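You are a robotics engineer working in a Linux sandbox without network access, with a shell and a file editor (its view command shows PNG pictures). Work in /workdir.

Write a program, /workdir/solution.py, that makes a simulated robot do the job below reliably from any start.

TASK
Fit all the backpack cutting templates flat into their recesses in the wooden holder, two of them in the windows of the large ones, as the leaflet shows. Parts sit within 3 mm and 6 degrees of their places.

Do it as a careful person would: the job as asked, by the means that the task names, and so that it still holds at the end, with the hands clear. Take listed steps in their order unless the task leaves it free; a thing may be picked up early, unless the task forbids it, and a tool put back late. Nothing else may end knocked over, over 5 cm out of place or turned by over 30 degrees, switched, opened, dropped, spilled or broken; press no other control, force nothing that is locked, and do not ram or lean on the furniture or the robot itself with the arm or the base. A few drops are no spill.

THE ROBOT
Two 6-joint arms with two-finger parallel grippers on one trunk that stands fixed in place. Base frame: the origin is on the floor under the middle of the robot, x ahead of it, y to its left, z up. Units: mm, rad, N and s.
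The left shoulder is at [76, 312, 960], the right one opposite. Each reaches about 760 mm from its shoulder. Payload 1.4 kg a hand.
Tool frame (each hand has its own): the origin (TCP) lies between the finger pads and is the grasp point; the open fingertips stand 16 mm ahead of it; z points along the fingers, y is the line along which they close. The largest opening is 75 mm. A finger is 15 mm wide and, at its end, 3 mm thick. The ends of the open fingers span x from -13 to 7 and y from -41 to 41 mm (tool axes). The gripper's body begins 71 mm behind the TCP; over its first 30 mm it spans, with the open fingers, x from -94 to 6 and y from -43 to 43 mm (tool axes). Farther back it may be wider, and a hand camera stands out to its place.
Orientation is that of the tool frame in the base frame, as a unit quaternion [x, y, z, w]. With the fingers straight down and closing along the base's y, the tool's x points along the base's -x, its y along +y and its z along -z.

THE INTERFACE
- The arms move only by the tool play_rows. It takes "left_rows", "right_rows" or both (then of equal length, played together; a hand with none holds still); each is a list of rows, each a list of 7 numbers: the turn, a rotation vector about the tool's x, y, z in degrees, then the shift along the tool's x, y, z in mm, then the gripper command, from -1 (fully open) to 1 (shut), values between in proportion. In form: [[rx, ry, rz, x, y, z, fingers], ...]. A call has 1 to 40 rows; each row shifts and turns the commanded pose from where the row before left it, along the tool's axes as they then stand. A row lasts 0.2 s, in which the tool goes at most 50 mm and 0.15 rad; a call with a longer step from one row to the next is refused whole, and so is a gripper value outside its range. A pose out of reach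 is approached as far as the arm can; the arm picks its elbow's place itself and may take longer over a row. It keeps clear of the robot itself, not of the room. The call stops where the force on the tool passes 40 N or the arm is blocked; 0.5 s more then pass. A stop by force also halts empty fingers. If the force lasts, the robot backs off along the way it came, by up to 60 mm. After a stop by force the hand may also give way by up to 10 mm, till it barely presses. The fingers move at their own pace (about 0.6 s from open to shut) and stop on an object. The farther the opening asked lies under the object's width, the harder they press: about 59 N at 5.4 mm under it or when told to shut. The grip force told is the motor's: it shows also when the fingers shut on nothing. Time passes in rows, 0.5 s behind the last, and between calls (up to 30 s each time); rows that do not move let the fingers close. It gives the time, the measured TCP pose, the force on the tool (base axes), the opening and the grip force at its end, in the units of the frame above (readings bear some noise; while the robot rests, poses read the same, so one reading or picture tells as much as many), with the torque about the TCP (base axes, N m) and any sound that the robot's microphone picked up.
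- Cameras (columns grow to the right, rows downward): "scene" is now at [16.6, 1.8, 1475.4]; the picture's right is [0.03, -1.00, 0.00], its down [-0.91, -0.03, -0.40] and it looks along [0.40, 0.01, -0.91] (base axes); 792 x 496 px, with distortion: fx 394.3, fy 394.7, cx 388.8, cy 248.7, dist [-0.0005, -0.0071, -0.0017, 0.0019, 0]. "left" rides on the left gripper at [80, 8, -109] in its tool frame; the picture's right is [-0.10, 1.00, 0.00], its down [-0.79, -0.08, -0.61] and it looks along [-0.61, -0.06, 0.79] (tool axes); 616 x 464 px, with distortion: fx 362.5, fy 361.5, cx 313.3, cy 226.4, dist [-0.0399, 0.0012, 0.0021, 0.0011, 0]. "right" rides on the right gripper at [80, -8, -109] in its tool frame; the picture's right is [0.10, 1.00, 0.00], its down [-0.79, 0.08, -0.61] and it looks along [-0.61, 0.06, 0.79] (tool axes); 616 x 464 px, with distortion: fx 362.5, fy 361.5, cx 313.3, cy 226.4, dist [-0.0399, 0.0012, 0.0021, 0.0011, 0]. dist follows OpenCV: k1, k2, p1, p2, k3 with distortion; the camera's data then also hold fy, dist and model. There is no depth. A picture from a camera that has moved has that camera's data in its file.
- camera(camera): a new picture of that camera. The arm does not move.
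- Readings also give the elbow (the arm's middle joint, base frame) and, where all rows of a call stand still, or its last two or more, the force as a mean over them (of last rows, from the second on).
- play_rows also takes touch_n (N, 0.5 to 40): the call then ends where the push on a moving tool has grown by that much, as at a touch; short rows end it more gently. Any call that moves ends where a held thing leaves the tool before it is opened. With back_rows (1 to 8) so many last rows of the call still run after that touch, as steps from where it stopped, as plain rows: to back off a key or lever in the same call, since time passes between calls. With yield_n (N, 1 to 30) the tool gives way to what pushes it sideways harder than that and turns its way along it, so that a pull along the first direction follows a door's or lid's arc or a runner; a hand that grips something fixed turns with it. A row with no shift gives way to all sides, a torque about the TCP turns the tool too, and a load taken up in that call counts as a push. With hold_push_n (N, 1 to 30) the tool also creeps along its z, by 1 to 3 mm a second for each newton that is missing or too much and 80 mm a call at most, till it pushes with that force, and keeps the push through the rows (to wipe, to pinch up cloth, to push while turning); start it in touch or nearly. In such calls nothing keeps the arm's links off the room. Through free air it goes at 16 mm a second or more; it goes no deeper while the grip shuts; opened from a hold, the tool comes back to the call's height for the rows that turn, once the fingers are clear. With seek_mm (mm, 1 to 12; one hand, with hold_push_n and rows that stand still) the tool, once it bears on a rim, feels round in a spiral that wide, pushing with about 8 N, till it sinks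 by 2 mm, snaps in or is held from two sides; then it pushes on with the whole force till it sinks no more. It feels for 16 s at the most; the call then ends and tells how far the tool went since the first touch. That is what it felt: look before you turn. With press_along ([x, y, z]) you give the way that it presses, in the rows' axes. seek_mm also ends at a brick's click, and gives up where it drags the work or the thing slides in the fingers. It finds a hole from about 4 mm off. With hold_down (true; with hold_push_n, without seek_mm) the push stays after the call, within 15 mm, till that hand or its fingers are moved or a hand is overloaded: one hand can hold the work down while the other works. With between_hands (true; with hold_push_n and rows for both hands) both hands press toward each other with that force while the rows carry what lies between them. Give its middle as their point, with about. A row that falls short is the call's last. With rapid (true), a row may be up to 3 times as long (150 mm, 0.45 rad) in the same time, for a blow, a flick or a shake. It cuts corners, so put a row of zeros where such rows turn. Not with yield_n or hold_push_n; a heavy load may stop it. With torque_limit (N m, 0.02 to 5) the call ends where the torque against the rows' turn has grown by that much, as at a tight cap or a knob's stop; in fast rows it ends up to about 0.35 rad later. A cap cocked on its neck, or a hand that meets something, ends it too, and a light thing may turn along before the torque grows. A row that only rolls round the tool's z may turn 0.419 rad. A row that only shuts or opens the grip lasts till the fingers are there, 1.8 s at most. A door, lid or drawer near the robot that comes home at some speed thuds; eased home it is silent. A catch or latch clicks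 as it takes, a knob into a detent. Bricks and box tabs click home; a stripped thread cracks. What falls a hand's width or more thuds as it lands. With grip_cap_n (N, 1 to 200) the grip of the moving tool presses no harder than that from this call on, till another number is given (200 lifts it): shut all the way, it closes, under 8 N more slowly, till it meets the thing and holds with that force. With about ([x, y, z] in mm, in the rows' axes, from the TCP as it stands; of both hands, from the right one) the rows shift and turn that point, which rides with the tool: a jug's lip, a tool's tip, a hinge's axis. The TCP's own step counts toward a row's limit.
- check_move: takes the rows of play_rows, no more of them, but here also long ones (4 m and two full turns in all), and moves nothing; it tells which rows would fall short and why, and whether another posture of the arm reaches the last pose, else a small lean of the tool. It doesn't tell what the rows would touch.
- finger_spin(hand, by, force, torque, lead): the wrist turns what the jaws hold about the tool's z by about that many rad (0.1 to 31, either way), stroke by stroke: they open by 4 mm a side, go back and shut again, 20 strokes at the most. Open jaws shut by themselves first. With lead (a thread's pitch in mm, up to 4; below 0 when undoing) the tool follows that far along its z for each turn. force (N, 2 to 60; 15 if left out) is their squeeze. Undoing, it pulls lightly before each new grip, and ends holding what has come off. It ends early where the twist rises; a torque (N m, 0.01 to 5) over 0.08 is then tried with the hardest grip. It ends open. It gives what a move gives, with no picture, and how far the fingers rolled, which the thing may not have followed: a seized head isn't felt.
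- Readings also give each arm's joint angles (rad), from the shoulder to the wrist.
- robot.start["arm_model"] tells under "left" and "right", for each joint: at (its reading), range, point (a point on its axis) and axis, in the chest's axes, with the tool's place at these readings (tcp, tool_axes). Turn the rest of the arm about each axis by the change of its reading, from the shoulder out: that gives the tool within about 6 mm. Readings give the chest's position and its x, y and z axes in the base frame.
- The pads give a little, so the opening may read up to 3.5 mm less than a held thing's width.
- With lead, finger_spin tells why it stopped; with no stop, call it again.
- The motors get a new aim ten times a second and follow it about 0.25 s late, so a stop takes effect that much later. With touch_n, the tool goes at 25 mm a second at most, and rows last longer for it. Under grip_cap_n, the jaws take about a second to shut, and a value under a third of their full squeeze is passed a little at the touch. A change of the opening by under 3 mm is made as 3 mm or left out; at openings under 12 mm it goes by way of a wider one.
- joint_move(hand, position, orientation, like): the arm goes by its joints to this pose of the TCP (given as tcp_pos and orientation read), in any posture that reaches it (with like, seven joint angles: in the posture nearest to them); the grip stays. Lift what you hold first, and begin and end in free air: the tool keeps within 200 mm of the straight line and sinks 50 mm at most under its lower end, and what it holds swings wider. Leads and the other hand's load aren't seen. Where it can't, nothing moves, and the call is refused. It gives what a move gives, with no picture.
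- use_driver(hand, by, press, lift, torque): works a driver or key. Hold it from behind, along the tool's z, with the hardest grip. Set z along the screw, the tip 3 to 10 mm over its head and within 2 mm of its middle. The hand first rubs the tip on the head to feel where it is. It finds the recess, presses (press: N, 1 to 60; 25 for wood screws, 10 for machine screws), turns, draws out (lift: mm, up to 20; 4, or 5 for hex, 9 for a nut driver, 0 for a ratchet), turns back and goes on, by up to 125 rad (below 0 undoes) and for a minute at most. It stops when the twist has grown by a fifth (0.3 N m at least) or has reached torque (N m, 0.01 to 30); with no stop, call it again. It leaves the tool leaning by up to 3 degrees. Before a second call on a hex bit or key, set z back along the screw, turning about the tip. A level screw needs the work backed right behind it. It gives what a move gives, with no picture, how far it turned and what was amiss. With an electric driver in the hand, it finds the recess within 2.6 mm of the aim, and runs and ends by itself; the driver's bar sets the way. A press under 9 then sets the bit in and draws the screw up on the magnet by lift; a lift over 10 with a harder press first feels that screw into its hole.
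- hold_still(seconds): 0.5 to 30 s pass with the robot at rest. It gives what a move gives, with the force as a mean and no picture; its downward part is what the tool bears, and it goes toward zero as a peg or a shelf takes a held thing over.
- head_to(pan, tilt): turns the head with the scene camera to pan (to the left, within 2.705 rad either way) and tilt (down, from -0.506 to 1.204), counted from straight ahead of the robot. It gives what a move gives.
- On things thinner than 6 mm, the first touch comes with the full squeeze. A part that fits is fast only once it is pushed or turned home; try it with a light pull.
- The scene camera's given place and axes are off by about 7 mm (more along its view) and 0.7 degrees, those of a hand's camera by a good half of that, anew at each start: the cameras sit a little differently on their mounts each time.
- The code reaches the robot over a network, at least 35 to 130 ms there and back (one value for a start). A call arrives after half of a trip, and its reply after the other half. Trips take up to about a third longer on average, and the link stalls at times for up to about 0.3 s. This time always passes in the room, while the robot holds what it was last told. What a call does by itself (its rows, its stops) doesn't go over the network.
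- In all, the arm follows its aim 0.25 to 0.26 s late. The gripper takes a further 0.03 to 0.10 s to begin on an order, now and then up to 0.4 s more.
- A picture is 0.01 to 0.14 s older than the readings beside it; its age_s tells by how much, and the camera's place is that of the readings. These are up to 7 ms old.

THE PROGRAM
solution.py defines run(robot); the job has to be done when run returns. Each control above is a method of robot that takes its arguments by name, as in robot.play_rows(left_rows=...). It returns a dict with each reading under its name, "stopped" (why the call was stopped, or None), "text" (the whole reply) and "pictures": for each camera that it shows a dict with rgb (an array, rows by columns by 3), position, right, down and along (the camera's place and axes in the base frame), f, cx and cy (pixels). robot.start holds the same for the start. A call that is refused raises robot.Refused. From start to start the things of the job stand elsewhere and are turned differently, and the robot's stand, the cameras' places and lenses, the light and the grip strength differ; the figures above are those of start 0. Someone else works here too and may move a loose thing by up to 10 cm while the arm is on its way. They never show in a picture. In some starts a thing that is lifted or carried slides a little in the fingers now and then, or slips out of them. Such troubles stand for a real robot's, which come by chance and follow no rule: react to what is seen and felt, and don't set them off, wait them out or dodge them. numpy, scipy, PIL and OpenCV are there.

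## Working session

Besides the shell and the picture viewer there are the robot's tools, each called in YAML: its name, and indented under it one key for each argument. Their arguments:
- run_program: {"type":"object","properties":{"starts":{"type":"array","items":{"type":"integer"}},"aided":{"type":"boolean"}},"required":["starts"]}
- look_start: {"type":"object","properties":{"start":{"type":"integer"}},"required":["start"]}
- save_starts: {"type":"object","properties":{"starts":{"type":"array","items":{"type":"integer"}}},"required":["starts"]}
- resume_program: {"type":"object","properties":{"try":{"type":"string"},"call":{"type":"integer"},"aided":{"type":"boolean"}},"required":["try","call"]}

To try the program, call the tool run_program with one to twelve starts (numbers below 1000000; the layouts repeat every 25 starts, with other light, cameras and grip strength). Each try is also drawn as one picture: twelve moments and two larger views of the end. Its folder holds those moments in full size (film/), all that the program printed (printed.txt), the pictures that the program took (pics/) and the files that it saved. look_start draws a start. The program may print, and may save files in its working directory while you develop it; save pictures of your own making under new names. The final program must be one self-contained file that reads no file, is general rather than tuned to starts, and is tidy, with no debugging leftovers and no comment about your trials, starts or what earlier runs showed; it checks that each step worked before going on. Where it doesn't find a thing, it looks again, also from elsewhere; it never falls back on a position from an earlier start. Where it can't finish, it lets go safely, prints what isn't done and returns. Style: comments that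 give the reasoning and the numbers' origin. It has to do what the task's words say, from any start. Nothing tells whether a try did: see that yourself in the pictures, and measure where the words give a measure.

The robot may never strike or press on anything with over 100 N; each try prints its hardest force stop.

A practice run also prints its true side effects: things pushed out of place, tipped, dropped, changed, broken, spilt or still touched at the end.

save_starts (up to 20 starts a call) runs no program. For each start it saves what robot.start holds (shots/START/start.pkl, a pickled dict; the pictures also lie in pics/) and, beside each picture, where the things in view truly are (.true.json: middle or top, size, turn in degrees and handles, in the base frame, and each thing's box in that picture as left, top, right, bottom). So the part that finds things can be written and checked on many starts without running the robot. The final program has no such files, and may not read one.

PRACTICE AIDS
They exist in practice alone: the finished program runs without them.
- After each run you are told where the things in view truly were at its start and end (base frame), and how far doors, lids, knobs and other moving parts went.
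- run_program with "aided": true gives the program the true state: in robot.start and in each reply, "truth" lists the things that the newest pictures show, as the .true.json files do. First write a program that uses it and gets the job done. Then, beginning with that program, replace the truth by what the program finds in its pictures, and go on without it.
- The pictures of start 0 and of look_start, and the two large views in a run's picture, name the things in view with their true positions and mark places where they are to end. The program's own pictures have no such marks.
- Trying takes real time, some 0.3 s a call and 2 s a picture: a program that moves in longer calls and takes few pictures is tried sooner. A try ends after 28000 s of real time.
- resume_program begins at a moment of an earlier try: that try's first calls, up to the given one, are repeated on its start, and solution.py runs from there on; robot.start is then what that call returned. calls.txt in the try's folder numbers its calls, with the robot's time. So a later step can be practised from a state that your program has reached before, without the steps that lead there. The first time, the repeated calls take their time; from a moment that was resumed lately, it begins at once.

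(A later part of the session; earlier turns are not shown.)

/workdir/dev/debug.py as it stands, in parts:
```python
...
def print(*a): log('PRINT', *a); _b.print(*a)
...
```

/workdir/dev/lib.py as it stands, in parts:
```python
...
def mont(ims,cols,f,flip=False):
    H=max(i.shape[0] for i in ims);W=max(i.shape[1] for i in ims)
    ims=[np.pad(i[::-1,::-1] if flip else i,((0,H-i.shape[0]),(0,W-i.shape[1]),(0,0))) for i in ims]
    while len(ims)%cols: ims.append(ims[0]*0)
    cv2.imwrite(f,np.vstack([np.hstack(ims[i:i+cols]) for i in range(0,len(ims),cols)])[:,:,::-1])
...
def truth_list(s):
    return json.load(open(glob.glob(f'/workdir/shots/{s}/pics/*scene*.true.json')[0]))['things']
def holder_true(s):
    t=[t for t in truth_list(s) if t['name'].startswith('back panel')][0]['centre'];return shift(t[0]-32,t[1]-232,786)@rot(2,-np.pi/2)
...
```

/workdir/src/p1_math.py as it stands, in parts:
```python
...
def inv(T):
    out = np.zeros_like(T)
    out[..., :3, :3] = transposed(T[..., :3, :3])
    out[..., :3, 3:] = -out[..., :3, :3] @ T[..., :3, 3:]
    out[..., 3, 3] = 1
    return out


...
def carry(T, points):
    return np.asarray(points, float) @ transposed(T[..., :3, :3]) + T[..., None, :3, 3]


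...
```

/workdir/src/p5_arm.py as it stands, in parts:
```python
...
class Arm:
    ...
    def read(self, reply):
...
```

```bash
cd /workdir; ls -lt dev | head -30; ls runs | tail -20; cat mk.sh; cat dev/s.py; cat dev/rl.py; python dev/s.py 014
```

```text
total 268
-rw-r--r-- 1 agent agent  849 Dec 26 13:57 j4.py
-rw-r--r-- 1 agent agent 1094 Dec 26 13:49 j3.py
-rw-r--r-- 1 agent agent 2236 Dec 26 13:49 x4.py
-rw-r--r-- 1 agent agent  532 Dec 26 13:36 j2.py
-rw-r--r-- 1 agent agent  611 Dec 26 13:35 j1.py
-rw-r--r-- 1 agent agent  279 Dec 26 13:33 c1.py
-rw-r--r-- 1 agent agent  463 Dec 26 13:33 rl.py
-rw-r--r-- 1 agent agent 1037 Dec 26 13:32 s.py
-rw-r--r-- 1 agent agent 1056 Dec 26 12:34 y5.py
-rw-r--r-- 1 agent agent 1616 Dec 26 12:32 lib.py
-rw-r--r-- 1 agent agent 2003 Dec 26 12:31 debug.py
-rw-r--r-- 1 agent agent 1512 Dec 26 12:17 y4.py
-rw-r--r-- 1 agent agent 1766 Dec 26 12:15 y3.py
-rw-r--r-- 1 agent agent  396 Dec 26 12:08 y2.py
-rw-r--r-- 1 agent agent  986 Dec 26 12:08 y1.py
-rw-r--r-- 1 agent agent  976 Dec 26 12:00 w11.py
-rw-r--r-- 1 agent agent  673 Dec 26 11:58 w10.py
-rw-r--r-- 1 agent agent  973 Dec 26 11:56 w9.py
-rw-r--r-- 1 agent agent 1564 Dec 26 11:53 w4.py
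-rw-r--r-- 1 agent agent  649 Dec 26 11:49 w8.py
-rw-r--r-- 1 agent agent 1121 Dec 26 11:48 w7.py
-rw-r--r-- 1 agent agent 1180 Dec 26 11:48 w6.py
-rw-r--r-- 1 agent agent 1048 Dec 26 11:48 w5.py
-rw-r--r-- 1 agent agent 1319 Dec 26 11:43 w3.py
-rw-r--r-- 1 agent agent  960 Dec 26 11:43 w2.py
-rw-r--r-- 1 agent agent  830 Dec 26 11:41 w1.py
-rw-r--r-- 1 agent agent  334 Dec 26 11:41 data.py
-rw-r--r-- 1 agent agent  105 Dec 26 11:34 quiet.py
-rw-r--r-- 1 agent agent 7640 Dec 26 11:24 x3.py
013_start17
013_start18
013_start19
013_start20
013_start21
013_start22
013_start23
013_start24
014_start15
014_start19
014_start4
014_start9
015_start15
015_start19
015_start4
015_start9
016_start15
016_start19
016_start4
016_start9
cat src/p[1-8]*.py dev/debug.py > solution.py; python -m py_compile solution.py
import sys,re,glob
for d in sys.argv[1:]:
  for f in sorted(glob.glob(f'/workdir/runs/{d}*/out.txt')):
    o=f.split('/')[-2]+':'
    for l in open(f):
        m=re.match(r'\[(\d+) (\d+)s p(\d+)\]\s+(\w+)(.*)',l)
        if not m: continue
        c,t,p,k,r=m.groups();w=r.split()
        if k=='pick': n=re.match(r' (.*) (left|right) ([\d.]+) pitch (-?\d+) ([\d.]+) (\d+)',r).groups();o+=f'\n p{p} {t}s {n[0]} {n[1][0].upper()}{n[3]}'+(f' lean{n[5]}' if int(n[5])>4 else '')+(' edge' if n[4]!='12.0' else '')+':'
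        elif k=='ready': o+=f' r{w[-1]}'
        elif k=='down': o+=f' D{float(w[-1]):.1f}'
        elif k=='seek': o+=' SEEK'
        elif k=='set': o+=f' set{w[-1]}'
        elif k=='inspect': o+=f' I{float(w[-1]):.1f}'
        elif k=='study': o+=' st'
        elif k=='find': o+=' f'
        elif k=='PRINT': o+=f' <{r.strip()[:50]}>' if r.strip()[:50] not in o[-60:] else ''
        elif k=='STOP': o+=f' STOP@{c}'
        elif k=='real': o+=f' END {t}s p{p} real {float(w[0]):.0f} cpu {float(w[2]):.0f}'
    print(o)
exec(open('/workdir/dev/lib.py').read())
def load(run):
    L=pickle.load(open(f'/workdir/runs/{run}/log.pkl','rb'))
    for e in L:
        e['pic']['rgb']=cv2.imdecode(e['pic']['rgb'],1)
    return {e['n']:e for e in L}
def crop(e,box=(200,120,420,330),sc=2):
    x0,y0,x1,y1=box
    im=cv2.resize(e['pic']['rgb'][y0:y1,x0:x1],None,fx=sc,fy=sc,interpolation=cv2.INTER_CUBIC)[::-1,::-1].copy()
    cv2.putText(im,str(e['n']),(5,20),0,.7,(255,255,0),2);return im
014_start15: st
 p24 174s front panel R0: r1.0 r0.5 D-0.5 I-0.3
 p31 209s back panel L0: set0
 p34 249s back panel R0: r0.4 D1.1 SEEK D-0.0 I-0.2
 p41 306s lash patch R-7: r0.7 D0.2 I0.1
 p47 348s front pocket R0: r1.4 r1.2 r1.1 D-0.3 I-0.3
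 p55 391s left gusset R23: r0.8 D5.6 SEEK D-0.2 I-0.2
 p62 450s right gusset R0: r0.4 D0.3 I0.1
 p68 478s left strap L23: r0.8 D-0.1 I-0.0
 p74 514s right strap R0: r3.5 r0.7 D0.3 I0.4
 p81 558s handle R23: <handle: the fingers missed it>
 p82 578s handle R23: r2.0 r0.6 D-0.4 I-0.4
 p89 617s side pocket R0: r1.0 r2.5 r1.5 D0.8 SEEK D-0.0 I-0.1
 p98 678s bag floor L-15: r1.3 r1.6 r1.8 D1.2 SEEK D0.1 I-0.5 I-0.5 I-0.6 I-0.3 I-0.5 I0.1 I-0.1 I-0.0 I-0.2 I-0.4 I-0.0 I-0.5 <All templates are in place.> END 849s p118 real 1432 cpu 156
014_start19: st st st st st
 p28 220s front panel R30: r0.4 D-0.0 I0.1
 p34 254s back panel L0: r1.7 r0.6 D0.0 I-0.1
 p41 302s lash patch R90 lean112 edge: set38
 p44 343s lash patch L0: r1.7 r1.0 r1.6 D1.9 SEEK D2.2 r1.5 r1.4 r1.8 D2.2 SEEK D1.8 r1.9 r1.5 r0.4 D1.7 SEEK D1.5 set0
 p66 518s lash patch L0: r1.8 r1.2 r2.1 D2.1 SEEK D2.0 r1.5 r1.8 r0.8 D1.2 SEEK D1.7 r1.5 r1.3 r0.7 D1.8 SEEK D1.5 set0
 p88 684s lash patch L0: r0.8 D1.7 SEEK D0.6 I0.5
 p95 738s front pocket R-7: r1.1 r0.5 D-0.3 I-0.4
 p102 782s left gusset R0: set0
 p105 812s left gusset L0: r1.6 r0.8 D6.7 SEEK D6.7 r1.2 r1.5 r1.0 D0.3 I-0.1
 p118 899s right gusset L23: r3.1 r1.7 r1.3 D-0.1 I-0.1 st st st st st
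 p131 984s left strap L105 lean117: set118
 p134 1017s left strap L90 lean118: <left strap: it lies otherwise than thought> st st st
 p138 1039s left strap L82 lean94: set29
 p141 1077s left strap L0: r1.4 r1.4 r0.7 D-0.2 I-0.3
 p149 1123s right strap R0: r0.6 r1.8 r1.2 D-0.3 I-0.4
 p157 1177s handle L0: r0.7 D6.0 STOP@575 SEEK D0.5 I-0.5
 p164 1227s side pocket L-22: r2.3 r1.6 r2.1 D-0.2 I0.2
 p172 1278s bag floor L0: r1.4 r2.1 r0.7 D0.9 SEEK D0.2 I-0.2 I-0.1 I-0.1 I0.1 I-0.3 I-0.0 I-0.1 I-0.0 I-0.2 I-0.3 I0.1 I-0.3 <All templates are in place.> END 1417s p192 real 2255 cpu 245
014_start4: st st st st st st st
 p30 248s front panel R-7: r1.1 r0.5 r2.2 D0.1 I0.1
 p38 297s back panel L30: set0
 p41 335s back panel R-7: r2.1 r1.1 r1.7 D2.5 SEEK D-0.3 I0.3
 p50 410s lash patch R90 lean115: set33
 p53 451s lash patch R23: r1.1 r2.3 r0.2 D7.2 SEEK D13.0 r1.7 r1.3 r0.8 D17.2 SEEK D30.5 r1.7 r1.6 r1.1 D9.9 SEEK D17.5 set5
 p75 616s lash patch R23: r1.9 r1.3 r0.8 D12.6 SEEK D19.3 r1.7 r1.4 r1.3 D5.3 SEEK D8.1 r1.4 r1.2 r0.7 D6.9 SEEK D8.9 set4
 p97 773s lash patch R30: r1.7 r2.3 r0.4 D7.6 SEEK D17.4 r2.1 r4.2 r0.5 D11.6 SEEK D23.1 r1.1 r2.7 r1.7 D13.5 SEEK D18.9 set5
 p119 934s lash patch R30: r2.0 r1.1 r1.7 D8.4 SEEK D0.2 STOP@445 I-0.1
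 p128 1000s front pocket R0: STOP@458 <front pocket: the right arm stopped: stopped in ro> st st st
 p134 1041s front pocket R0: r1.9 r3.0 r1.8 D-0.1 I-0.2
 p142 1094s left gusset R15: <left gusset: it lies otherwise than thought> st
 p144 1105s left gusset R30: r2.4 r4.8 r1.9 D9.7 SEEK D28.1 r2.7 r2.1 r2.1 D10.6 SEEK D11.0 r2.0 r4.0 r2.6 D13.3 SEEK D5.3 set4
 p166 1291s left gusset R30: r4.0 r3.5 r2.7 D7.3 STOP@613 SEEK D0.1 I-0.3
 p175 1344s right gusset L53 lean23: set0
 p178 1384s right gusset R0: r2.4 r0.6 D-0.3 I-0.3
 p185 1430s left strap L30: r2.6 r2.9 r2.2 D0.2 I-0.4
 p193 1479s right strap R-15 lean21:
 p194 1492s right strap R0: set0
 p197 1521s right strap R0: r2.7 r1.8 r1.4 D0.1 I-0.1
 p205 1564s handle R30: r1.4 r1.8 r1.4 D4.5 SEEK D19.8 r8.6 r11.2 r1.8 D16.0 STOP@793 SEEK <handle: the holder was sought anew, 29 mm from its> set0
 p221 1703s handle R0: r0.3 D-0.1 I-0.3 f f f f f st st
 p234 1761s side pocket R0: r2.0 r2.1 r1.0 D2.1 SEEK D-0.0 I0.0
 p243 1827s bag floor L30: r1.1 r1.7 r1.5 D8.4 STOP@902 SEEK D-0.3 I-0.2 I-0.1 I-0.4 I-0.3 I-0.1 I-0.0 I-0.5 I-0.0 I-0.1 I-0.2 I0.1 I-0.3 <All templates are in place.> END 1952s p263 real 2993 cpu 354
014_start9: st st st st st st st st
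 p31 248s front panel R30: r3.0 r2.5 r0.6 D-0.1 I-0.3
 p39 297s back panel L38: set0
 p42 337s back panel R30: r2.2 r2.2 r1.1 D-0.1 I-0.5
 p50 396s lash patch R38 lean51: r0.9 r1.6 r1.2 D0.3 I0.4
 p58 449s front pocket R23: r2.3 r2.4 r0.6 D-0.6 I-0.7
 p66 493s left gusset R38: set0
 p69 525s left gusset L30: r3.5 r0.8 D8.2 SEEK D8.1 r11.3 r3.8 r2.1 D1.4 SEEK D1.0 r1.6 r0.5 D0.9 SEEK D22.5 set4
 p89 682s left gusset L30: r2.4 r1.8 r2.2 D0.7 SEEK D1.9 r3.5 r1.3 r1.1 D6.7 SEEK D-0.4 I-0.0
 p104 782s right gusset L38: set1
 p107 810s right gusset R30: r1.6 r0.7 D-0.1 I-0.0
 p114 856s left strap L0 lean13: set0
 p117 890s left strap L30: r0.8 D-0.2 I-0.1
 p123 918s right strap R38: set0
 p126 953s right strap R-15: r0.9 r1.0 r0.6 D-0.1 I-0.1 st st st st st st st st st st st st f st st st st f st st st st f st st st st <handle: no grasp reaches it> f st st f f f f st st
 p170 1261s side pocket R-22 lean39: r2.0 r2.0 r1.8 D1.6 SEEK D-0.3 I0.5
 p179 1326s bag floor L38: set0
 p182 1362s bag floor R0: r2.0 r2.5 r1.5 D0.1 I-0.1 I-0.3 I-0.4 I-0.3 I-0.1 I0.1 I0.0 I-0.1 I0.4 I-0.3 I-0.4 <handle: no grasp reaches it> I-0.3 I-0.3 I-0.2 I-0.1 I0.1 I-0.0 I-0.1 I0.2 I-0.2 I-0.4 <handle: no grasp reaches it> I-0.3 I-0.3 I-0.4 I-0.1 I0.0 I-0.1 I-0.1 I0.1 I-0.3 I-0.4 <Not in place: handle> END 1718s p220 real 2455 cpu 421
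```

```bash
cd /workdir; cat dev/x4.py dev/j3.py dev/j4.py dev/lib.py; sed -n 1,400p runs/014_start4/out.txt | grep -n -E "ready|down|seek" | sed -n 1,110p | cut -c1-170
```

```text
import pickle,time
def run(robot):
    log=[];t0=time.time()
    rng=np.random.default_rng(int(abs(robot.start['left_tcp_pos'][0])*10))
    S={'left':1,'right':-1};cmd={};last={}
    DB=np.array([0.2,0.75,0.55,0.3,0.4,0.35])*DEG
    def play(paths,tag,goals):
        rows={}
        for h,s in S.items():
            rows[h+'_rows']=[];last[h]=paths[h][-1]
            for q in paths[h]:
                T=forward(s,q);e=to_six(inv(cmd[h])@T);cmd[h]=T;rows[h+'_rows'].append([*(e[3:]/DEG).tolist(),*e[:3].tolist(),-1])
        r=robot.play_rows(**rows);log.append((tag,paths,goals,{k:v for k,v in r.items() if k!='pictures'}));return r
    for block in range(3):
        T0={}
        for h,s in S.items():
            elbow,pitch=((rng.uniform(36,46),rng.uniform(15,32)) if (s>0)==(block%2==0) else (rng.uniform(50,105),rng.uniform(-8,25)))
            q=np.array([-20,0,elbow,0,90+rng.uniform(-15,15),rng.uniform(-100,100)])*DEG
            qs=np.tile(q,(400,1));qs[:,1]=np.linspace(10,80,400)*DEG;qs[:,3]=np.pi-pitch*DEG-qs[:,1]-qs[:,2]
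            T=forward(s,qs);T=T[np.abs(T[:,2,3]-850).argmin()];T0[h]=T
            robot.joint_move(hand=h,position=T[:3,3].tolist(),orientation=Rotation.from_matrix(T[:3,:3]).as_quat().tolist());cmd[h]=T;last[h]=backward(s,T)
        for trial in range(30):
            kind='ABCDE'[trial%5]
            paths={};goals={}
            for h,s in S.items():
                G=shift(rng.uniform(-1.5,1.5,3))@T0[h];goals[h]=G;q=backward(s,G)
                per=1/norm((G[:3,3]-shoulder(s))[:2]);e2=np.eye(6)[1]
                sg=np.array([1,1,1,-1,1,1]) if kind!='D' else np.array([1,1,-1,1,1,1])
                more,ws={'A':(.5,[1,1,.6,.25,0]),'B':(1.5,[1,1,.7,.45,.2,0]),'C':(1.2,[1,1,.55,.3,.16,.08,.03,0]),'D':(1.2,[1,1,.55,.3,.16,.08,.03,0]),'E':(1.5,[1,1,0,0])}[kind]
                extra=(2*DB+more*DEG*np.array([.5,1,1,1,1,1]))*(1-e2)
                up=q+sg*DB-e2*(2*DB[1]+(12+(8 if kind=='D' else 0))*per)
                p=[(last[h]+up-sg*extra)/2]+[up-sg*extra*w for w in ws]
                p+=[up+(q+sg*DB-up)*k for k in (.35,.6,.8,1)]
                paths[h]=np.array(p)
            play(paths,kind,goals)
    pickle.dump(log,open('log.pkl','wb'));print('real',time.time()-t0)
exec(open('/workdir/dev/lib.py').read())
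A={}
for f in sorted(glob.glob(f'/workdir/runs/{sys.argv[1]}*/log.pkl')):
  L=pickle.load(open(f,'rb'));n=len(L)//3
  for blk in (L[:n],L[n:2*n],L[2*n:]):
    for h,s in (('left',1),('right',-1)):
        q0=blk[0][1][h][-1];o=f.split('/')[-2][4:]+' '+h[0]+' %3.0f '%(q0[2]/DEG)
        E={}
        for tag,paths,goals,r in blk:
            G=goals[h];R=rot(2,-s*paths[h][-1][0])[:3,:3]
            j=np.delete(r[h+'_joint angles'],2);e=(r[h+'_tcp_pos']-G[:3,3])@R;p=(G[:3,3]-shoulder(s))@R
            e[0]+=e[2]*p[2]/(p[0]-20)
            yaw=to_six(forward(s,j)@inv(G))[5]/DEG
            E.setdefault(tag,[]).append(np.r_[e,yaw,(j-backward(s,G))/DEG])
        for k,v in E.items():
            v=np.array(v);o+=' | %s %4.1f %4.1f ±%.1f %.1f'%(k,*v.mean(0)[:2],*v.std(0,ddof=1)[:2]);A.setdefault((k,q0[2]<48*DEG),[]).append((v.mean(0),v.var(0,ddof=1)))
        print(o)
for k,v in sorted(A.items()):
    v=np.array(v);print(k,'mean',v[:,0].mean(0).round(2),'\n     between',v[:,0].std(0).round(2),'\n     within ',np.sqrt(v[:,1].mean(0)).round(2))
exec(open('/workdir/dev/lib.py').read())
ims=[]
for f in sorted(glob.glob(f'/workdir/runs/016*/log.pkl'))[:2]:
  L=pickle.load(open(f,'rb'));n=len(L)//3
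  for blk in (L[:n],):
    for h,s in (('left',1),('right',-1)):
        g=np.array([backward(s,b[2][h]) for b in blk])/DEG;m=np.array([np.delete(b[3][h+'_joint angles'],2) for b in blk])/DEG;c=g.mean(0)
        for k in range(6):
            im=np.full((240,240,3),255,'u1');sc=100/max(np.abs(np.r_[g[:,k],m[:,k]]-c[k]).max(),.3)
            cv2.line(im,(0,240),(240,0),(200,200,200));cv2.rectangle(im,(0,0),(239,239),(0,0,0))
            for a,b,e in zip(g[:,k]-c[k],m[:,k]-c[k],blk): cv2.circle(im,(int(120+a*sc),int(120-b*sc)),3,(255,0,0) if e[0]=='D' else (0,0,255),-1)
            cv2.putText(im,'q%d +-%.2f'%(k+1,100/sc),(5,15),0,.5,(0,0,0));ims.append(im)
mont(ims,6,'/workdir/v/c1.png')
import sys,glob,pickle,time
for f in sorted(glob.glob('/workdir/src/p[0-9]*.py')): exec(compile(open(f).read(),f,'exec'))
np.set_printoptions(precision=2,suppress=True,linewidth=170)
K6=np.array([1,1,1,DEG,DEG,DEG])
def sixd(T): return to_six(T)/K6
def draw(v,T,edges,step=1.5,sc=2,im=None,flip=True):
    if im is None: im=cv2.resize(v.rgb,None,fx=sc,fy=sc,interpolation=cv2.INTER_CUBIC)
    P=edges(inv(T[None])[:,:3,3],step)[0][0];uv=v.project(carry(T,P));d,st,w,_,_=v.measure(T[None],edges,2,step)
    for a,w_,s_,d_ in zip(uv,w[0],st[0],d[0]):
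        if w_>0: cv2.circle(im,tuple(((a+.5)*sc*16-8).astype(int)),12+2*sc,(0,255,0) if s_>.5 and abs(d_)<1 else (255,0,0),-1,cv2.LINE_AA,4)
    return im
def mont(ims,cols,f,flip=False):
    H=max(i.shape[0] for i in ims);W=max(i.shape[1] for i in ims)
    ims=[np.pad(i[::-1,::-1] if flip else i,((0,H-i.shape[0]),(0,W-i.shape[1]),(0,0))) for i in ims]
    while len(ims)%cols: ims.append(ims[0]*0)
    cv2.imwrite(f,np.vstack([np.hstack(ims[i:i+cols]) for i in range(0,len(ims),cols)])[:,:,::-1])
def read_pose(r,h):
    T=shift(r[h+'_tcp_pos']);T[:3,:3]=Rotation.from_quat(r[h+'_orientation']).as_matrix();return T
import json
def truth_list(s):
    return json.load(open(glob.glob(f'/workdir/shots/{s}/pics/*scene*.true.json')[0]))['things']
def holder_true(s):
    t=[t for t in truth_list(s) if t['name'].startswith('back panel')][0]['centre'];return shift(t[0]-32,t[1]-232,786)@rot(2,-np.pi/2)
def flat_true(t,tr_):
    c=np.r_[(t.rim.max(0)+t.rim.min(0))/2,12];return shift(tr_['centre'])@rot(2,np.radians(tr_['yaw']+90)-np.pi/2)@shift(-c)
def log(*a): pass
89:[82 277s p34]   ready [-0.69 -0.6   9.5  -0.65  0.31  0.39] 1.1
92:[87 283s p35]   ready [ 0.44  0.15  6.44 -0.36 -0.16  0.02] 0.5
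95:[92 290s p36]   ready [-1.49  1.48 11.25  0.06  0.08 -0.04] 2.2
98:[94 292s p37]   down [-0.02  0.53  1.77  0.22  1.88  0.39] 0.09
105:[108 322s p40] set down [-44.   -47.    17.93   0.     0.   150.  ] 0
115:[130 372s p45]   ready [-1.31  1.53 11.87  0.36  0.25 -0.1 ] 2.1
118:[135 378s p46]   ready [-0.65 -0.74  8.84 -0.05 -0.06  0.1 ] 1.1
121:[140 384s p47]   ready [-0.45 -1.53  9.17 -0.07 -0.07  0.08] 1.7
124:[142 386s p48]   down [-1.49 -0.36  4.39  0.88 -0.18  0.21] 2.47
125:[143 405s p48]   seek 
128:[144 405s p49]   down [ 0.21 -0.14 -1.56  4.03 -2.09  0.52] -0.31
135:[159 436s p52] set down [328. -95.   0.   0.   0.  60.] 33
148:[182 482s p57]   ready [ 0.76 -0.04 10.99 -0.11  0.   -1.24] 1.1
152:[187 488s p58]   ready [ 1.71  1.49  9.45  0.18 -0.34 -0.3 ] 2.3
157:[192 494s p59]   ready [-0.    0.09  8.76 -0.1  -0.16  0.25] 0.2
161:[194 498s p60]   down [-0.81  0.15  5.58  0.06 -0.03  0.26] 7.23
162:[195 515s p60]   seek 
166:[196 515s p61]   down [ 0.05  0.81  5.56  1.29 -4.97 -0.83] 12.96
173:[204 524s p63]   ready [-1.25  0.9   5.37 -1.01  1.65 -0.78] 1.7
177:[208 529s p64]   ready [-0.67  1.    8.25 -0.47  1.09  0.35] 1.3
181:[213 535s p65]   ready [ 0.79  0.18 10.   -0.42  0.6   0.  ] 0.8
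185:[215 537s p66]   down [ 4.53  2.9   6.68  0.3  -0.57  0.  ] 17.23
186:[216 555s p66]   seek 
190:[217 555s p67]   down [ 6.77  6.97  6.04  5.99 -6.07  0.89] 30.51
197:[225 564s p69]   ready [-1.53 -0.73  7.95  0.27  0.14  0.06] 1.7
201:[230 570s p70]   ready [ 1.15  0.81  4.66 -0.26 -0.07  0.61] 1.6
205:[235 576s p71]   ready [-0.83 -0.02  9.8  -0.12  0.09 -0.93] 1.1
209:[237 578s p72]   down [ 1.53  2.42  3.71  1.04 -1.86  0.92] 9.89
210:[238 597s p72]   seek 
214:[239 597s p73]   down [ 1.99  2.19  4.81  2.27 -5.66  0.93] 17.52
218:[243 602s p74] set down [292. -95.   0.   0.   0.  45.] 5
231:[264 643s p79]   ready [-1.87 -0.1   7.6  -0.29  0.12  0.19] 1.9
235:[269 649s p80]   ready [ 0.17  1.29  2.85 -1.08  1.86  0.15] 1.3
239:[274 655s p81]   ready [-0.67  0.14  7.78  0.61 -1.33 -0.32] 0.8
243:[276 657s p82]   down [ 2.09  2.09  6.6   0.69 -0.9  -0.31] 12.62
244:[277 674s p82]   seek 
248:[278 674s p83]   down [ 3.63  4.04  5.07  5.4  -7.03  0.06] 19.34
255:[286 684s p85]   ready [-1.55 -0.6   9.14  0.2   0.23 -0.09] 1.7
259:[291 690s p86]   ready [-1.18 -0.6   5.18 -0.03  0.02  0.18] 1.4
263:[296 696s p87]   ready [ 0.23 -1.12  7.35  0.7  -1.57 -0.63] 1.3
267:[298 698s p88]   down [-0.34  0.17  4.23  0.53 -0.64 -0.7 ] 5.32
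268:[299 717s p88]   seek 
272:[300 717s p89]   down [ 0.32  0.6   4.49  0.51 -0.48  0.13] 8.1
279:[308 726s p91]   ready [-1.11 -0.05  8.06  0.16  0.2  -0.82] 1.4
283:[313 732s p92]   ready [-1.19 -0.1   8.26  0.03  0.04 -0.03] 1.2
287:[315 734s p93]   ready [ 0.3  -0.03  4.7   0.76 -1.93  1.24] 0.7
291:[317 736s p94]   down [ 0.28 -0.09  4.83  0.08 -0.23 -0.61] 6.93
292:[318 754s p94]   seek 
296:[319 754s p95]   down [ 1.74  1.25  3.7   1.02 -0.84  0.56] 8.89
300:[323 759s p96] set down [280. -95.   0.   0.   0.  15.] 4
312:[344 798s p101]   ready [-1.25  1.15  9.31 -0.34  0.2   0.17] 1.7
316:[349 804s p102]   ready [-1.93  0.21  9.63  0.2  -0.04 -1.02] 2.3
320:[354 811s p103]   ready [-0.21 -0.28 10.14 -0.08 -0.09 -0.27] 0.4
324:[356 813s p104]   down [ 0.43  0.46  4.22 -0.08 -0.71  0.29] 7.64
325:[357 831s p104]   seek 
329:[358 831s p105]   down [ 0.78  0.96  5.36  1.56 -4.07  1.77] 17.4
336:[366 840s p107]   ready [ 0.9   1.73  2.34 -1.46  2.57 -0.37] 2.1
340:[371 846s p108]   ready [-3.63 -0.79 10.44 -0.29  0.87 -1.61] 4.2
344:[376 852s p109]   ready [ 0.29 -0.32  9.31 -0.    0.2  -0.41] 0.5
348:[378 854s p110]   down [ 0.26  0.21  4.97  0.62 -0.82 -0.43] 11.57
349:[379 872s p110]   seek 
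353:[380 872s p111]   down [-0.58 -0.09  6.31  1.11 -3.19  0.4 ] 23.05
360:[388 881s p113]   ready [-0.7   0.6   6.01 -0.07  0.57  0.88] 1.1
364:[393 887s p114]   ready [ 2.14  1.4   3.61 -0.47 -0.49 -0.62] 2.7
368:[398 893s p115]   ready [-1.4   0.71  8.37 -0.05  0.09 -0.33] 1.7
372:[400 895s p116]   down [ 2.36  1.31  4.35 -0.08 -0.35  2.51] 13.47
373:[401 914s p116]   seek 
378:[402 914s p117]   down [ 2.44  1.51  4.48  0.3  -0.8  -0.14] 18.91
382:[406 920s p118] set down [304. -83.   0.   0.   0.   0.] 5
394:[429 963s p123]   ready [-1.2   1.29  9.31 -0.27  0.27  1.03] 2.0
398:[434 969s p124]   ready [-0.88  0.6   9.26 -0.16  0.09  0.08] 1.1
```

```bash
cd /workdir; grep -n -B8 -A8 "stopped: stopped" runs/014_start4/out.txt | cut -c1-260; echo; grep -n -B5 -A6 "fingers missed" runs/014_start15/out.txt | cut -c1-220; echo; grep -h "STOP" runs/014*/out.txt | cut -c1-330; grep -h "grip \[" runs/014*/out.txt | cut -c1-100
```

```text
416-[447 1000s p128] pick front pocket right 1.0 pitch 0 12.0 0
417-[450 1006s p129]   again 0.67 [-0.81  1.91 -0.07 -0.14  0.17  0.18] 0.67 [-0.83  1.91 -0.03 -0.06  0.22  0.19]
418-[453 1012s p129]   grip [-0.33 -0.57  0.45 -0.31 -0.05  0.18] 11.5
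419-[455 1014s p130]   held [0.57, 0.57] [-1.33 -0.22 -0.81 -0.2   1.21  0.18] 11.5
420-[457 1018s p131]   held [0.58, 0.59] [-1.03  0.05  2.08  0.24 -0.28  0.12] 11.5
421-[457 1018s p131]   holder 0.78 [1.34 3.26 0.52 0.24 0.12 0.14]
422-[457 1018s p131]   host 0.72 [-0.34  0.46  0.1  -0.    0.02  0.83]
423-[458 1019s p131]   STOP/SOUND play_rows stopped in row 4 (right hand): the held thing left the tool; the commanded pose is now the measured one  ['stops so far: 1, the hardest at 40 N\nstopped in row 4 (right hand): the held thing left the tool; the comman
424:[458 1019s p131] PRINT front pocket: the right arm stopped: stopped in row 4 (right hand): the held thing left the tool; the commanded pose is now the measured one
425-[463 1027s p132]   study front pocket 0.38 (array([ 556.56, -139.68,  760.03]), 0)
426-[465 1034s p133]   study front pocket 0.37 (array([ 558.63, -141.52,  758.03]), 0)
427-[465 1034s p133]   agree [0.39, 0.38] [1, 1]
428-[467 1041s p134]   study front pocket 0.32 (array([ 556.68, -137.73,  760.13]), 0)
429-[467 1041s p134]   agree [0.39, 0.38, 0.33] [1, 1, 0]
430-[467 1041s p134] pick front pocket right 1.4 pitch 0 12.0 1
431-[469 1052s p135]   again 0.46 [-0.52  1.38  0.5   0.01  0.07 -0.15] 0.46 [-0.55  1.31  0.34 -0.41 -0.02 -0.1 ]
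432-[474 1064s p135]   grip [-1.04  1.32  2.98 -0.26 -0.24 -0.08] 11.2

212-[264 558s p81]   holder 0.83 [ 1.1   0.81  0.21  0.04 -0.06 -0.02]
213-[264 558s p81]   inspect right strap 0.52 0.57 marks 0.49 [-0.28 -0.01 -0.08 -0.04  0.19 -1.24] [-0.12  0.14  1.61  1.42  3.87 -1.49] 0.37
214-[264 558s p81] pick handle right 2.3 pitch 23 12.0 0
215-[266 564s p82]   again 0.55 [ 7.39  1.6   5.    0.   -0.4   0.21] 0.54 [ 7.15  1.57  5.26  0.08 -0.34  0.23]
216-[269 574s p82]   grip [-0.56  0.41  1.06  0.    0.05  0.04] 20.8
217:[272 578s p82] PRINT handle: the fingers missed it
218-[272 578s p82] pick handle right 2.3 pitch 23 12.0 0
219-[274 581s p83]   again 0.64 [-0.04  1.29  0.41  0.01 -0.07 -0.42] 0.63 [-0.11  1.25  0.49  0.01  0.05 -0.33]
220-[279 590s p83]   grip [ 0.8   0.75  1.19 -0.07  0.14  0.11] 11.6
221-[281 592s p84]   held [0.69, 0.75] [-0.84  0.17 -0.35  0.26 -0.57 -0.01] 11.4
222-[283 598s p85]   held [0.54, 0.63] [-2.98 -2.03  3.07 -0.71  1.33  1.09] 11.4
223-[283 598s p85]   holder 0.73 [ 1.01  0.59 -0.81 -0.1  -0.2  -0.01]

[575 1223s p162]   STOP/SOUND play_rows stopped in row 2 (left hand): it sank and bears again, or is held from two sides; the commanded pose is now the measured one  ['stopped in row 2 (left hand): it sank and bears again, or is held from two sides; the commanded pose is now the measured one']
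[445 997s p127]   STOP/SOUND play_rows stopped in row 1 (right hand): the force on the tool passed its limit at 40 N (the readings are from after the stop); the commanded pose is now the measured one  ['stops so far: 1, the hardest at 40 N\nstopped in row 1 (right hand): the force on the tool passed its limit at 40 N (the readin
[458 1019s p131]   STOP/SOUND play_rows stopped in row 4 (right hand): the held thing left the tool; the commanded pose is now the measured one  ['stops so far: 1, the hardest at 40 N\nstopped in row 4 (right hand): the held thing left the tool; the commanded pose is now the measured one']
[613 1338s p173]   STOP/SOUND play_rows stopped in row 2 (right hand): it sank and bears again, or is held from two sides; the commanded pose is now the measured one  ['stops so far: 1, the hardest at 40 N\nstopped in row 2 (right hand): it sank and bears again, or is held from two sides; the commanded pose is now the measured o
[793 1675s p218]   STOP/SOUND play_rows stopped in row 2 (right hand): it sank and bears again, or is held from two sides; the commanded pose is now the measured one  ['stops so far: 1, the hardest at 40 N\nstopped in row 2 (right hand): it sank and bears again, or is held from two sides; the commanded pose is now the measured o
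[902 1881s p250]   STOP/SOUND play_rows stopped in row 2 (left hand): it sank and bears again, or is held from two sides; the commanded pose is now the measured one  ['stops so far: 1, the hardest at 40 N\nstopped in row 2 (left hand): it sank and bears again, or is held from two sides; the commanded pose is now the measured one
[58 184s p25]   grip [-0.21  0.66 -0.4  -0.14  0.14  0.17] 11.6
[85 230s p32]   grip [-0.48 -0.28 -0.82  0.26 -0.03  0.16] 11.6
[101 270s p35]   grip [ 0.75  0.42  0.99 -0.04  0.16  0.09] 11.6
[126 327s p42]   grip [-0.49  0.61 -0.3  -0.24  0.    0.02] 11.2
[147 361s p48]   grip [-0.03 -1.22 -0.43  0.11 -0.16 -0.06] 11.4
[178 407s p56]   grip [-0.38  1.24 -0.2  -0.22  0.19  0.12] 11.1
[201 461s p63]   grip [-0.09  0.93  1.   -0.13  0.03 -0.11] 11.2
[221 496s p69]   grip [-0.94 -0.13  0.54 -0.15 -0.16  0.04] 11.6
[244 534s p75]   grip [-0.24  1.84 -0.   -0.32  0.    0.  ] 11.6
[269 574s p82]   grip [-0.56  0.41  1.06  0.    0.05  0.04] 20.8
[279 590s p83]   grip [ 0.8   0.75  1.19 -0.07  0.14  0.11] 11.6
[304 628s p90]   grip [-0.84  0.12 -0.98  0.09 -0.18 -0.03] 11.6
[338 700s p99]   grip [-0.37 -0.31  0.08 -0.21 -0.14 -0.32] 11.3
[68 235s p29]   grip [ 0.76  1.47  0.24  0.02  0.13 -0.12] 11.2
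[89 273s p35]   grip [ 0.38  0.96 -0.54 -0.23  0.02 -0.15] 11.2
[115 322s p42]   grip [ 0.87 -0.46 -0.59 -0.22 -0.1   0.12] 26.3
[132 368s p45]   grip [ 0.46 -0.16  0.04 -0.03 -0.21  0.01] 11.6
[217 533s p67]   grip [-0.56 -0.97  0.3   0.11 -0.04  0.05] 11.4
[300 698s p89]   grip [-0.04 -0.74  0.72  0.03  0.1   0.04] 11.2
[324 754s p96]   grip [ 0.54  0.11 -0.43  0.24  0.26  0.27] 11.2
[350 794s p103]   grip [-0.34  0.6   0.28  0.12 -0.01  0.24] 11.2
[366 831s p106]   grip [-0.15 -0.57 -0.69  0.12 -0.   -0.05] 11.2
[415 913s p119]   grip [ 2.36 -2.26  1.24  0.3   0.31 -0.01] 11.1
[458 1001s p132]   grip [ 0.07  0.11  0.51  0.01 -0.03  0.  ] 11.2
[482 1059s p139]   grip [ 1.18 -1.12  1.6   0.29 -0.    0.05] 11.4
[498 1090s p142]   grip [-1.03 -1.13  1.51  0.13 -0.11  0.17] 11.2
[531 1142s p150]   grip [-0.41  0.71  0.75 -0.21  0.02  0.02] 11.2
[563 1195s p158]   grip [ 0.69 -0.64  0.63  0.04  0.05 -0.13] 11.4
[587 1239s p165]   grip [ 0.28  0.94 -0.43 -0.   -0.08 -0.16] 11.2
[619 1292s p173]   grip [ 0.26 -0.31  0.29 -0.07  0.03  0.02] 11.4
[73 265s p31]   grip [-0.24 -0.95 -0.78 -0.06  0.09  0.06] 11.5
[106 320s p39]   grip [-1.2  -1.2  -0.14  0.08 -0.23  0.07] 11.2
[121 355s p42]   grip [ 0.05  0.91 -0.18 -0.3   0.01 -0.15] 11.2
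[157 434s p51]   grip [ 0.52  0.57  2.72 -0.01  0.26 -0.02] 11.2
[173 467s p54]   grip [-0.29 -0.13 -0.1   0.13 -0.1  -0.2 ] 11.2
[255 628s p76]   grip [-0.92  0.4  -0.42 -0.04 -0.55  0.09] 11.2
[335 785s p98]   grip [-0.73  0.79  0.69 -0.17 -0.16  0.11] 11.2
[420 949s p120]   grip [-0.37  0.92 -0.   -0.02 -0.01 -0.13] 11.2
[453 1012s p129]   grip [-0.33 -0.57  0.45 -0.31 -0.05  0.18] 11.5
[474 1064s p135]   grip [-1.04  1.32  2.98 -0.26 -0.24 -0.08] 11.2
[508 1118s p145]   grip [ 0.49  0.33  0.38 -0.13  0.09 -0.15] 11.2
[591 1304s p167]   grip [ 1.06  1.04 -0.11 -0.23  0.02 -0.04] 11.5
[625 1365s p176]   grip [-0.13  0.41  1.42 -0.08  0.26  0.02] 11.2
[641 1403s p179]   grip [ 0.41  0.54 -0.3  -0.05  0.21  0.03] 11.2
[667 1445s p186]   grip [-0.43 -0.36 -1.07  0.3   0.04 -0.1 ] 11.5
[702 1504s p195]   grip [-0.2  -0.49 -1.33  0.15 -0.06  0.11] 11.5
[718 1531s p198]   grip [ 0.2   0.32  0.55  0.07 -0.1  -0.  ] 11.5
[750 1585s p206]   grip [ 3.91  0.7   0.23 -0.02  0.94 -0.07] 11.5
[810 1715s p222]   grip [ 0.72 -0.13  0.77 -0.07 -0.01 -0.01] 11.5
[844 1776s p235]   grip [-0.07 -0.22 -0.39 -0.3  -0.09  0.03] 11.5
[880 1848s p244]   grip [-1.13 -0.72  0.6   0.07 -0.02  0.13] 11.2
[75 266s p32]   grip [-0.66  0.55  0.17  0.02  0.11  0.04] 11.2
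[107 320s p40]   grip [-0.57  0.24 -0.66  0.13  0.06 -0.04] 11.2
[124 363s p43]   grip [1.89 0.08 0.38 0.06 0.15 0.16] 11.2
[156 415s p51]   grip [-1.01  2.41  2.44 -0.44 -0.17 -0.02] 11.2
[186 462s p59]   grip [-0.93  0.11  0.7  -0.12 -0.14  0.16] 11.2
[216 506s p67]   grip [ 0.01 -0.91  0.07  0.17  0.06 -0.07] 11.2
[232 547s p70]   grip [ 0.47  0.84  0.14 -0.13  0.08 -0.02] 11.2
[305 692s p90]   grip [ 0.27 -0.82  0.4  -0.    0.13 -0.1 ] 11.2
[360 795s p105]   grip [0.14 0.1  0.73 0.17 0.15 0.03] 11.2
[376 832s p108]   grip [ 0.16  1.04 -0.1  -0.25 -0.05 -0.06] 11.2
[401 873s p115]   grip [-0.63 -0.08 -0.15  0.03 -0.19 -0.02] 11.2
[415 899s p118]   grip [-1.26 -0.31 -0.28  0.02 -0.17  0.04] 11.2
[436 937s p124]   grip [ 0.46 -0.77  0.37  0.11  0.42 -0.01] 11.2
[450 962s p127]   grip [ 0.71 -1.15  0.11  0.63 -0.03  0.19] 11.2
[555 1276s p171]   grip [-0.84 -1.87  0.95  0.17  0.07  0.19] 11.2
[589 1346s p180]   grip [ 0.38 -1.21 -0.15  0.1  -0.2   0.09] 11.2
[606 1383s p183]   grip [ 0.97 -0.13  1.65  0.03  0.02  0.  ] 11.2
```

```bash
cd /workdir; ls runs/014_start4 | head; sed -n 441,449p runs/014_start4/calls.txt | cut -c1-300; echo; sed -n 265,275p runs/014_start15/calls.txt | cut -c1-300; sed -n 404,416p runs/014_start4/out.txt | cut -c1-200; cat runs/014_start4/printed.txt | tail -20 | cut -c1-300
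```

```text
calls.txt
film
film.png
log.pkl
out.txt
pics
printed.txt
solution.py
441 977.4 s camera
442 995.1 s play_rows
443 995.2 s camera
444 996.3 s play_rows
445 997.2 s play_rows
446 999.6 s play_rows
447 999.7 s camera
448 1001.5 s joint_move
449 1005.7 s play_rows

265 564.4 s play_rows
266 564.4 s camera
267 571.1 s play_rows
268 572.9 s play_rows
269 574.0 s play_rows
270 574.8 s play_rows
271 575.7 s play_rows
272 578.1 s play_rows
273 580.6 s play_rows
274 580.7 s camera
275 583.5 s play_rows
[441 977s p126]   holder 0.64 [ 3.26  2.61  0.56  0.35  0.19 -0.27]
[441 977s p126]   host 0.69 [0.22 0.02 0.07 0.   0.03 0.23]
[441 977s p126]   down [ 0.12 -0.28  4.87 -0.09 -0.42 -0.04] 8.44
[442 995s p126]   seek 
[443 995s p127]   held [0.35, 0.42] [ 0.21  0.31 -0.02 -0.16  0.5  -0.39] 11.2
[443 995s p127]   holder 0.62 [ 3.71  3.49 -1.86  0.23  0.29 -0.13]
[443 995s p127]   host 0.68 [-0.38  0.9   0.05 -0.01 -0.02  0.14]
[443 995s p127]   down [-0.19  0.45  0.09  0.62 -0.95  0.07] 0.24
[445 997s p127]   STOP/SOUND play_rows stopped in row 1 (right hand): the force on the tool passed its limit at 40 N (the readings are from after the stop); the commanded pose is now the measured one 
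[447 1000s p128]   holder 0.67 [ 3.96  3.26  0.84  0.15  0.23 -0.25]
[447 1000s p128]   host 0.67 [-0.3   0.83  0.03 -0.02  0.01  0.11]
[447 1000s p128]   inspect lash patch 0.51 0.53 marks 0.32 [-0.33 -0.36 -0.19 -0.03 -0.18  0.42] [-0.59 -0.56 -0.06  0.09 -1.02  0.83] -0.15
[447 1000s p128] pick front pocket right 1.0 pitch 0 12.0 0
front pocket: the right arm stopped: stopped in row 4 (right hand): the held thing left the tool; the commanded pose is now the measured one
left gusset: it lies otherwise than thought
handle: the holder was sought anew, 29 mm from its place
All templates are in place.
```

```bash
cd /workdir; export OMP_NUM_THREADS=1 OPENBLAS_NUM_THREADS=1; cat dev/data.py dev/w4.py; python - <<'E'
exec(open('/workdir/dev/lib.py').read())
print([ (t['name'],t.get('size')) for t in truth_list(0)])
for s in range(25):
    L=truth_list(s); H=holder_true(s)
    b=[t for t in L if 'board' in t['name'] or 'mat' in t['name'].split()]
    P=np.array([t['centre'] for t in L if 'centre' in t and any(k in t['name'] for k in ('panel','patch','pocket','gusset','strap','handle','floor'))])
    Q=carry(inv(H),P)
    print(s,H[:2,3].round(),'n',len(P),'x',Q[:,0].min().round(),Q[:,0].max().round(),'y',Q[:,1].min().round(),Q[:,1].max().round(),'z',P[:,2].min().round(),P[:,2].max().round())
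E
```

```text
from lib import *
def load(s):
    log=pickle.load(open(glob.glob(f'/workdir/runs/01[23]_start{s}/log.pkl')[0],'rb'));return log
def view_of(e):
    v=View(e['pic']);v.pose=e['pose']
    if e['h']:
        a=Arm.__new__(Arm);a.opening=e['opening'];a.mount=e['mount'];a.hide_hand(v)
    return v
STARTS=[s for s in range(25) if s!=15]
from data import *
import multiprocessing as mp
cv2.setNumThreads(1)
def work(s):
    TS=make_templates();N={t.name:t for t in TS};H=Holder(TS)
    log=load(s);T2W=inv(log[0]['W2T']);H.pose=log[0]['holder'];board=H.pose@shift(0,-14,-18);room=Room(H,board,TS);res=[]
    for i,e in enumerate(log):
        if e['tag']!='part': continue
        t=N[e['name']];q=[q for q in log[0]['truth'] if q['name'].startswith(t.name)][0]
        if len(sys.argv)>1 and not (q.get('tilt',0)>3 or t.colour in(WHITE,BLACK)): continue
        v=view_of(e);t0=time.time();P,sc=Finder(v,room).search(t);dt=time.time()-t0
        if P is None: res.append((s,i,t.name,q.get('tilt',0),None,0,np.ones(3)*99,0,0,dt));continue
        c=carry(inv(T2W)@P,[np.r_[(t.rim.max(0)+t.rim.min(0))/2,12]])[0]-q['centre']
        dy=(np.degrees(np.arctan2(*(inv(T2W)@P)[1::-1,0]))-q['yaw']+180/t.turns)%(360/t.turns)-180/t.turns
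        res.append((s,i,t.name,q.get('tilt',0),P,sc,c,np.degrees(lean(P)),dy,dt))
    return res
if __name__=='__main__':
    R=sum(mp.Pool(2).map(work,STARTS),[]);pickle.dump(R,open('v/w4.pkl','wb'))
    ok={};bad_=[]
    for s,i,n,tl,P,sc,c,l,dy,dt in R:
        bad=norm(c)>11 or abs(l-tl)>8 or (tl<80 and abs(dy)>6 and n!='lash patch')
        if bad: bad_.append(f'{s} {i} {n[:9]} {tl}/{round(l)} {sc:.2f} d{norm(c):.0f} y{round(dy)}')
        else: ok.setdefault((n,tl>3),[]).append(sc)
    print(len(bad_),'; '.join(bad_[:45]))
    print('; '.join(f'{k[0][:9]}{"*"*k[1]} {min(v):.2f} {np.median(v):.2f}' for k,v in sorted(ok.items())),np.mean([r[-1] for r in R]))
[('back panel template', [78.0, 104.0, 24.0]), ('front panel template', [76.0, 104.0, 24.0]), ('left gusset template', [36.0, 88.0, 24.0]), ('right gusset template', [36.0, 88.0, 24.0]), ('left strap template', [22.0, 97.0, 24.0]), ('right strap template', [22.0, 97.0, 24.0]), ('bag floor template', [78.0, 38.0, 24.0]), ('side pocket template', [43.0, 34.0, 24.0]), ('handle template', [70.0, 22.0, 24.0]), ('front pocket template', [50.0, 40.0, 24.0]), ('lash patch template', [34.0, 34.0, 24.0])]
0 [482. -40.] n 11 x -415.0 390.0 y -140.0 106.0 z 762.0 780.0
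1 [432.  60.] n 11 x -430.0 407.0 y -149.0 44.0 z 762.0 780.0
2 [532.  60.] n 11 x -427.0 415.0 y -116.0 100.0 z 757.0 780.0
3 [ 532. -140.] n 11 x -432.0 397.0 y -142.0 91.0 z 762.0 780.0
4 [532. -90.] n 11 x -461.0 429.0 y -142.0 105.0 z 760.0 780.0
5 [482. -40.] n 11 x -367.0 430.0 y -121.0 136.0 z 756.0 780.0
6 [ 482. -140.] n 11 x -380.0 436.0 y -117.0 88.0 z 760.0 780.0
7 [432. -90.] n 11 x -473.0 411.0 y -114.0 46.0 z 762.0 780.0
8 [482. -90.] n 11 x -460.0 390.0 y -143.0 64.0 z 759.0 780.0
9 [582. -90.] n 11 x -439.0 391.0 y -147.0 48.0 z 765.0 780.0
10 [432. -90.] n 11 x -438.0 436.0 y -108.0 50.0 z 760.0 780.0
11 [482. -90.] n 11 x -449.0 437.0 y -120.0 61.0 z 760.0 780.0
12 [532. -90.] n 11 x -474.0 417.0 y -133.0 135.0 z 760.0 780.0
13 [532. -40.] n 11 x -449.0 432.0 y -148.0 55.0 z 760.0 780.0
14 [532. -40.] n 11 x -408.0 378.0 y -124.0 140.0 z 762.0 780.0
15 [482. -90.] n 11 x -422.0 399.0 y -147.0 117.0 z 762.0 780.0
16 [482.  10.] n 11 x -412.0 382.0 y -121.0 68.0 z 776.0 780.0
17 [532. -40.] n 11 x -418.0 427.0 y -117.0 113.0 z 762.0 780.0
18 [532.  10.] n 11 x -455.0 390.0 y -150.0 41.0 z 760.0 780.0
19 [482.  60.] n 11 x -436.0 426.0 y -87.0 37.0 z 760.0 780.0
20 [482.  10.] n 11 x -432.0 398.0 y -152.0 45.0 z 759.0 780.0
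21 [482.  60.] n 11 x -432.0 372.0 y -147.0 37.0 z 762.0 780.0
22 [ 432. -140.] n 11 x -453.0 413.0 y -100.0 81.0 z 756.0 780.0
23 [482.  60.] n 11 x -448.0 403.0 y -142.0 55.0 z 762.0 780.0
24 [482.  10.] n 11 x -461.0 435.0 y -149.0 43.0 z 760.0 780.0
```

```bash
cd /workdir; python - <<'E'
exec(open('/workdir/dev/lib.py').read())
ims=[cv2.imread(glob.glob(f'/workdir/shots/{s}/pics/*scene.png')[0])[:,:,::-1] for s in (9,12,14,21,2,6)]
mont(ims,2,'/workdir/v/c1.png')
E
```

```text
(no output)
```

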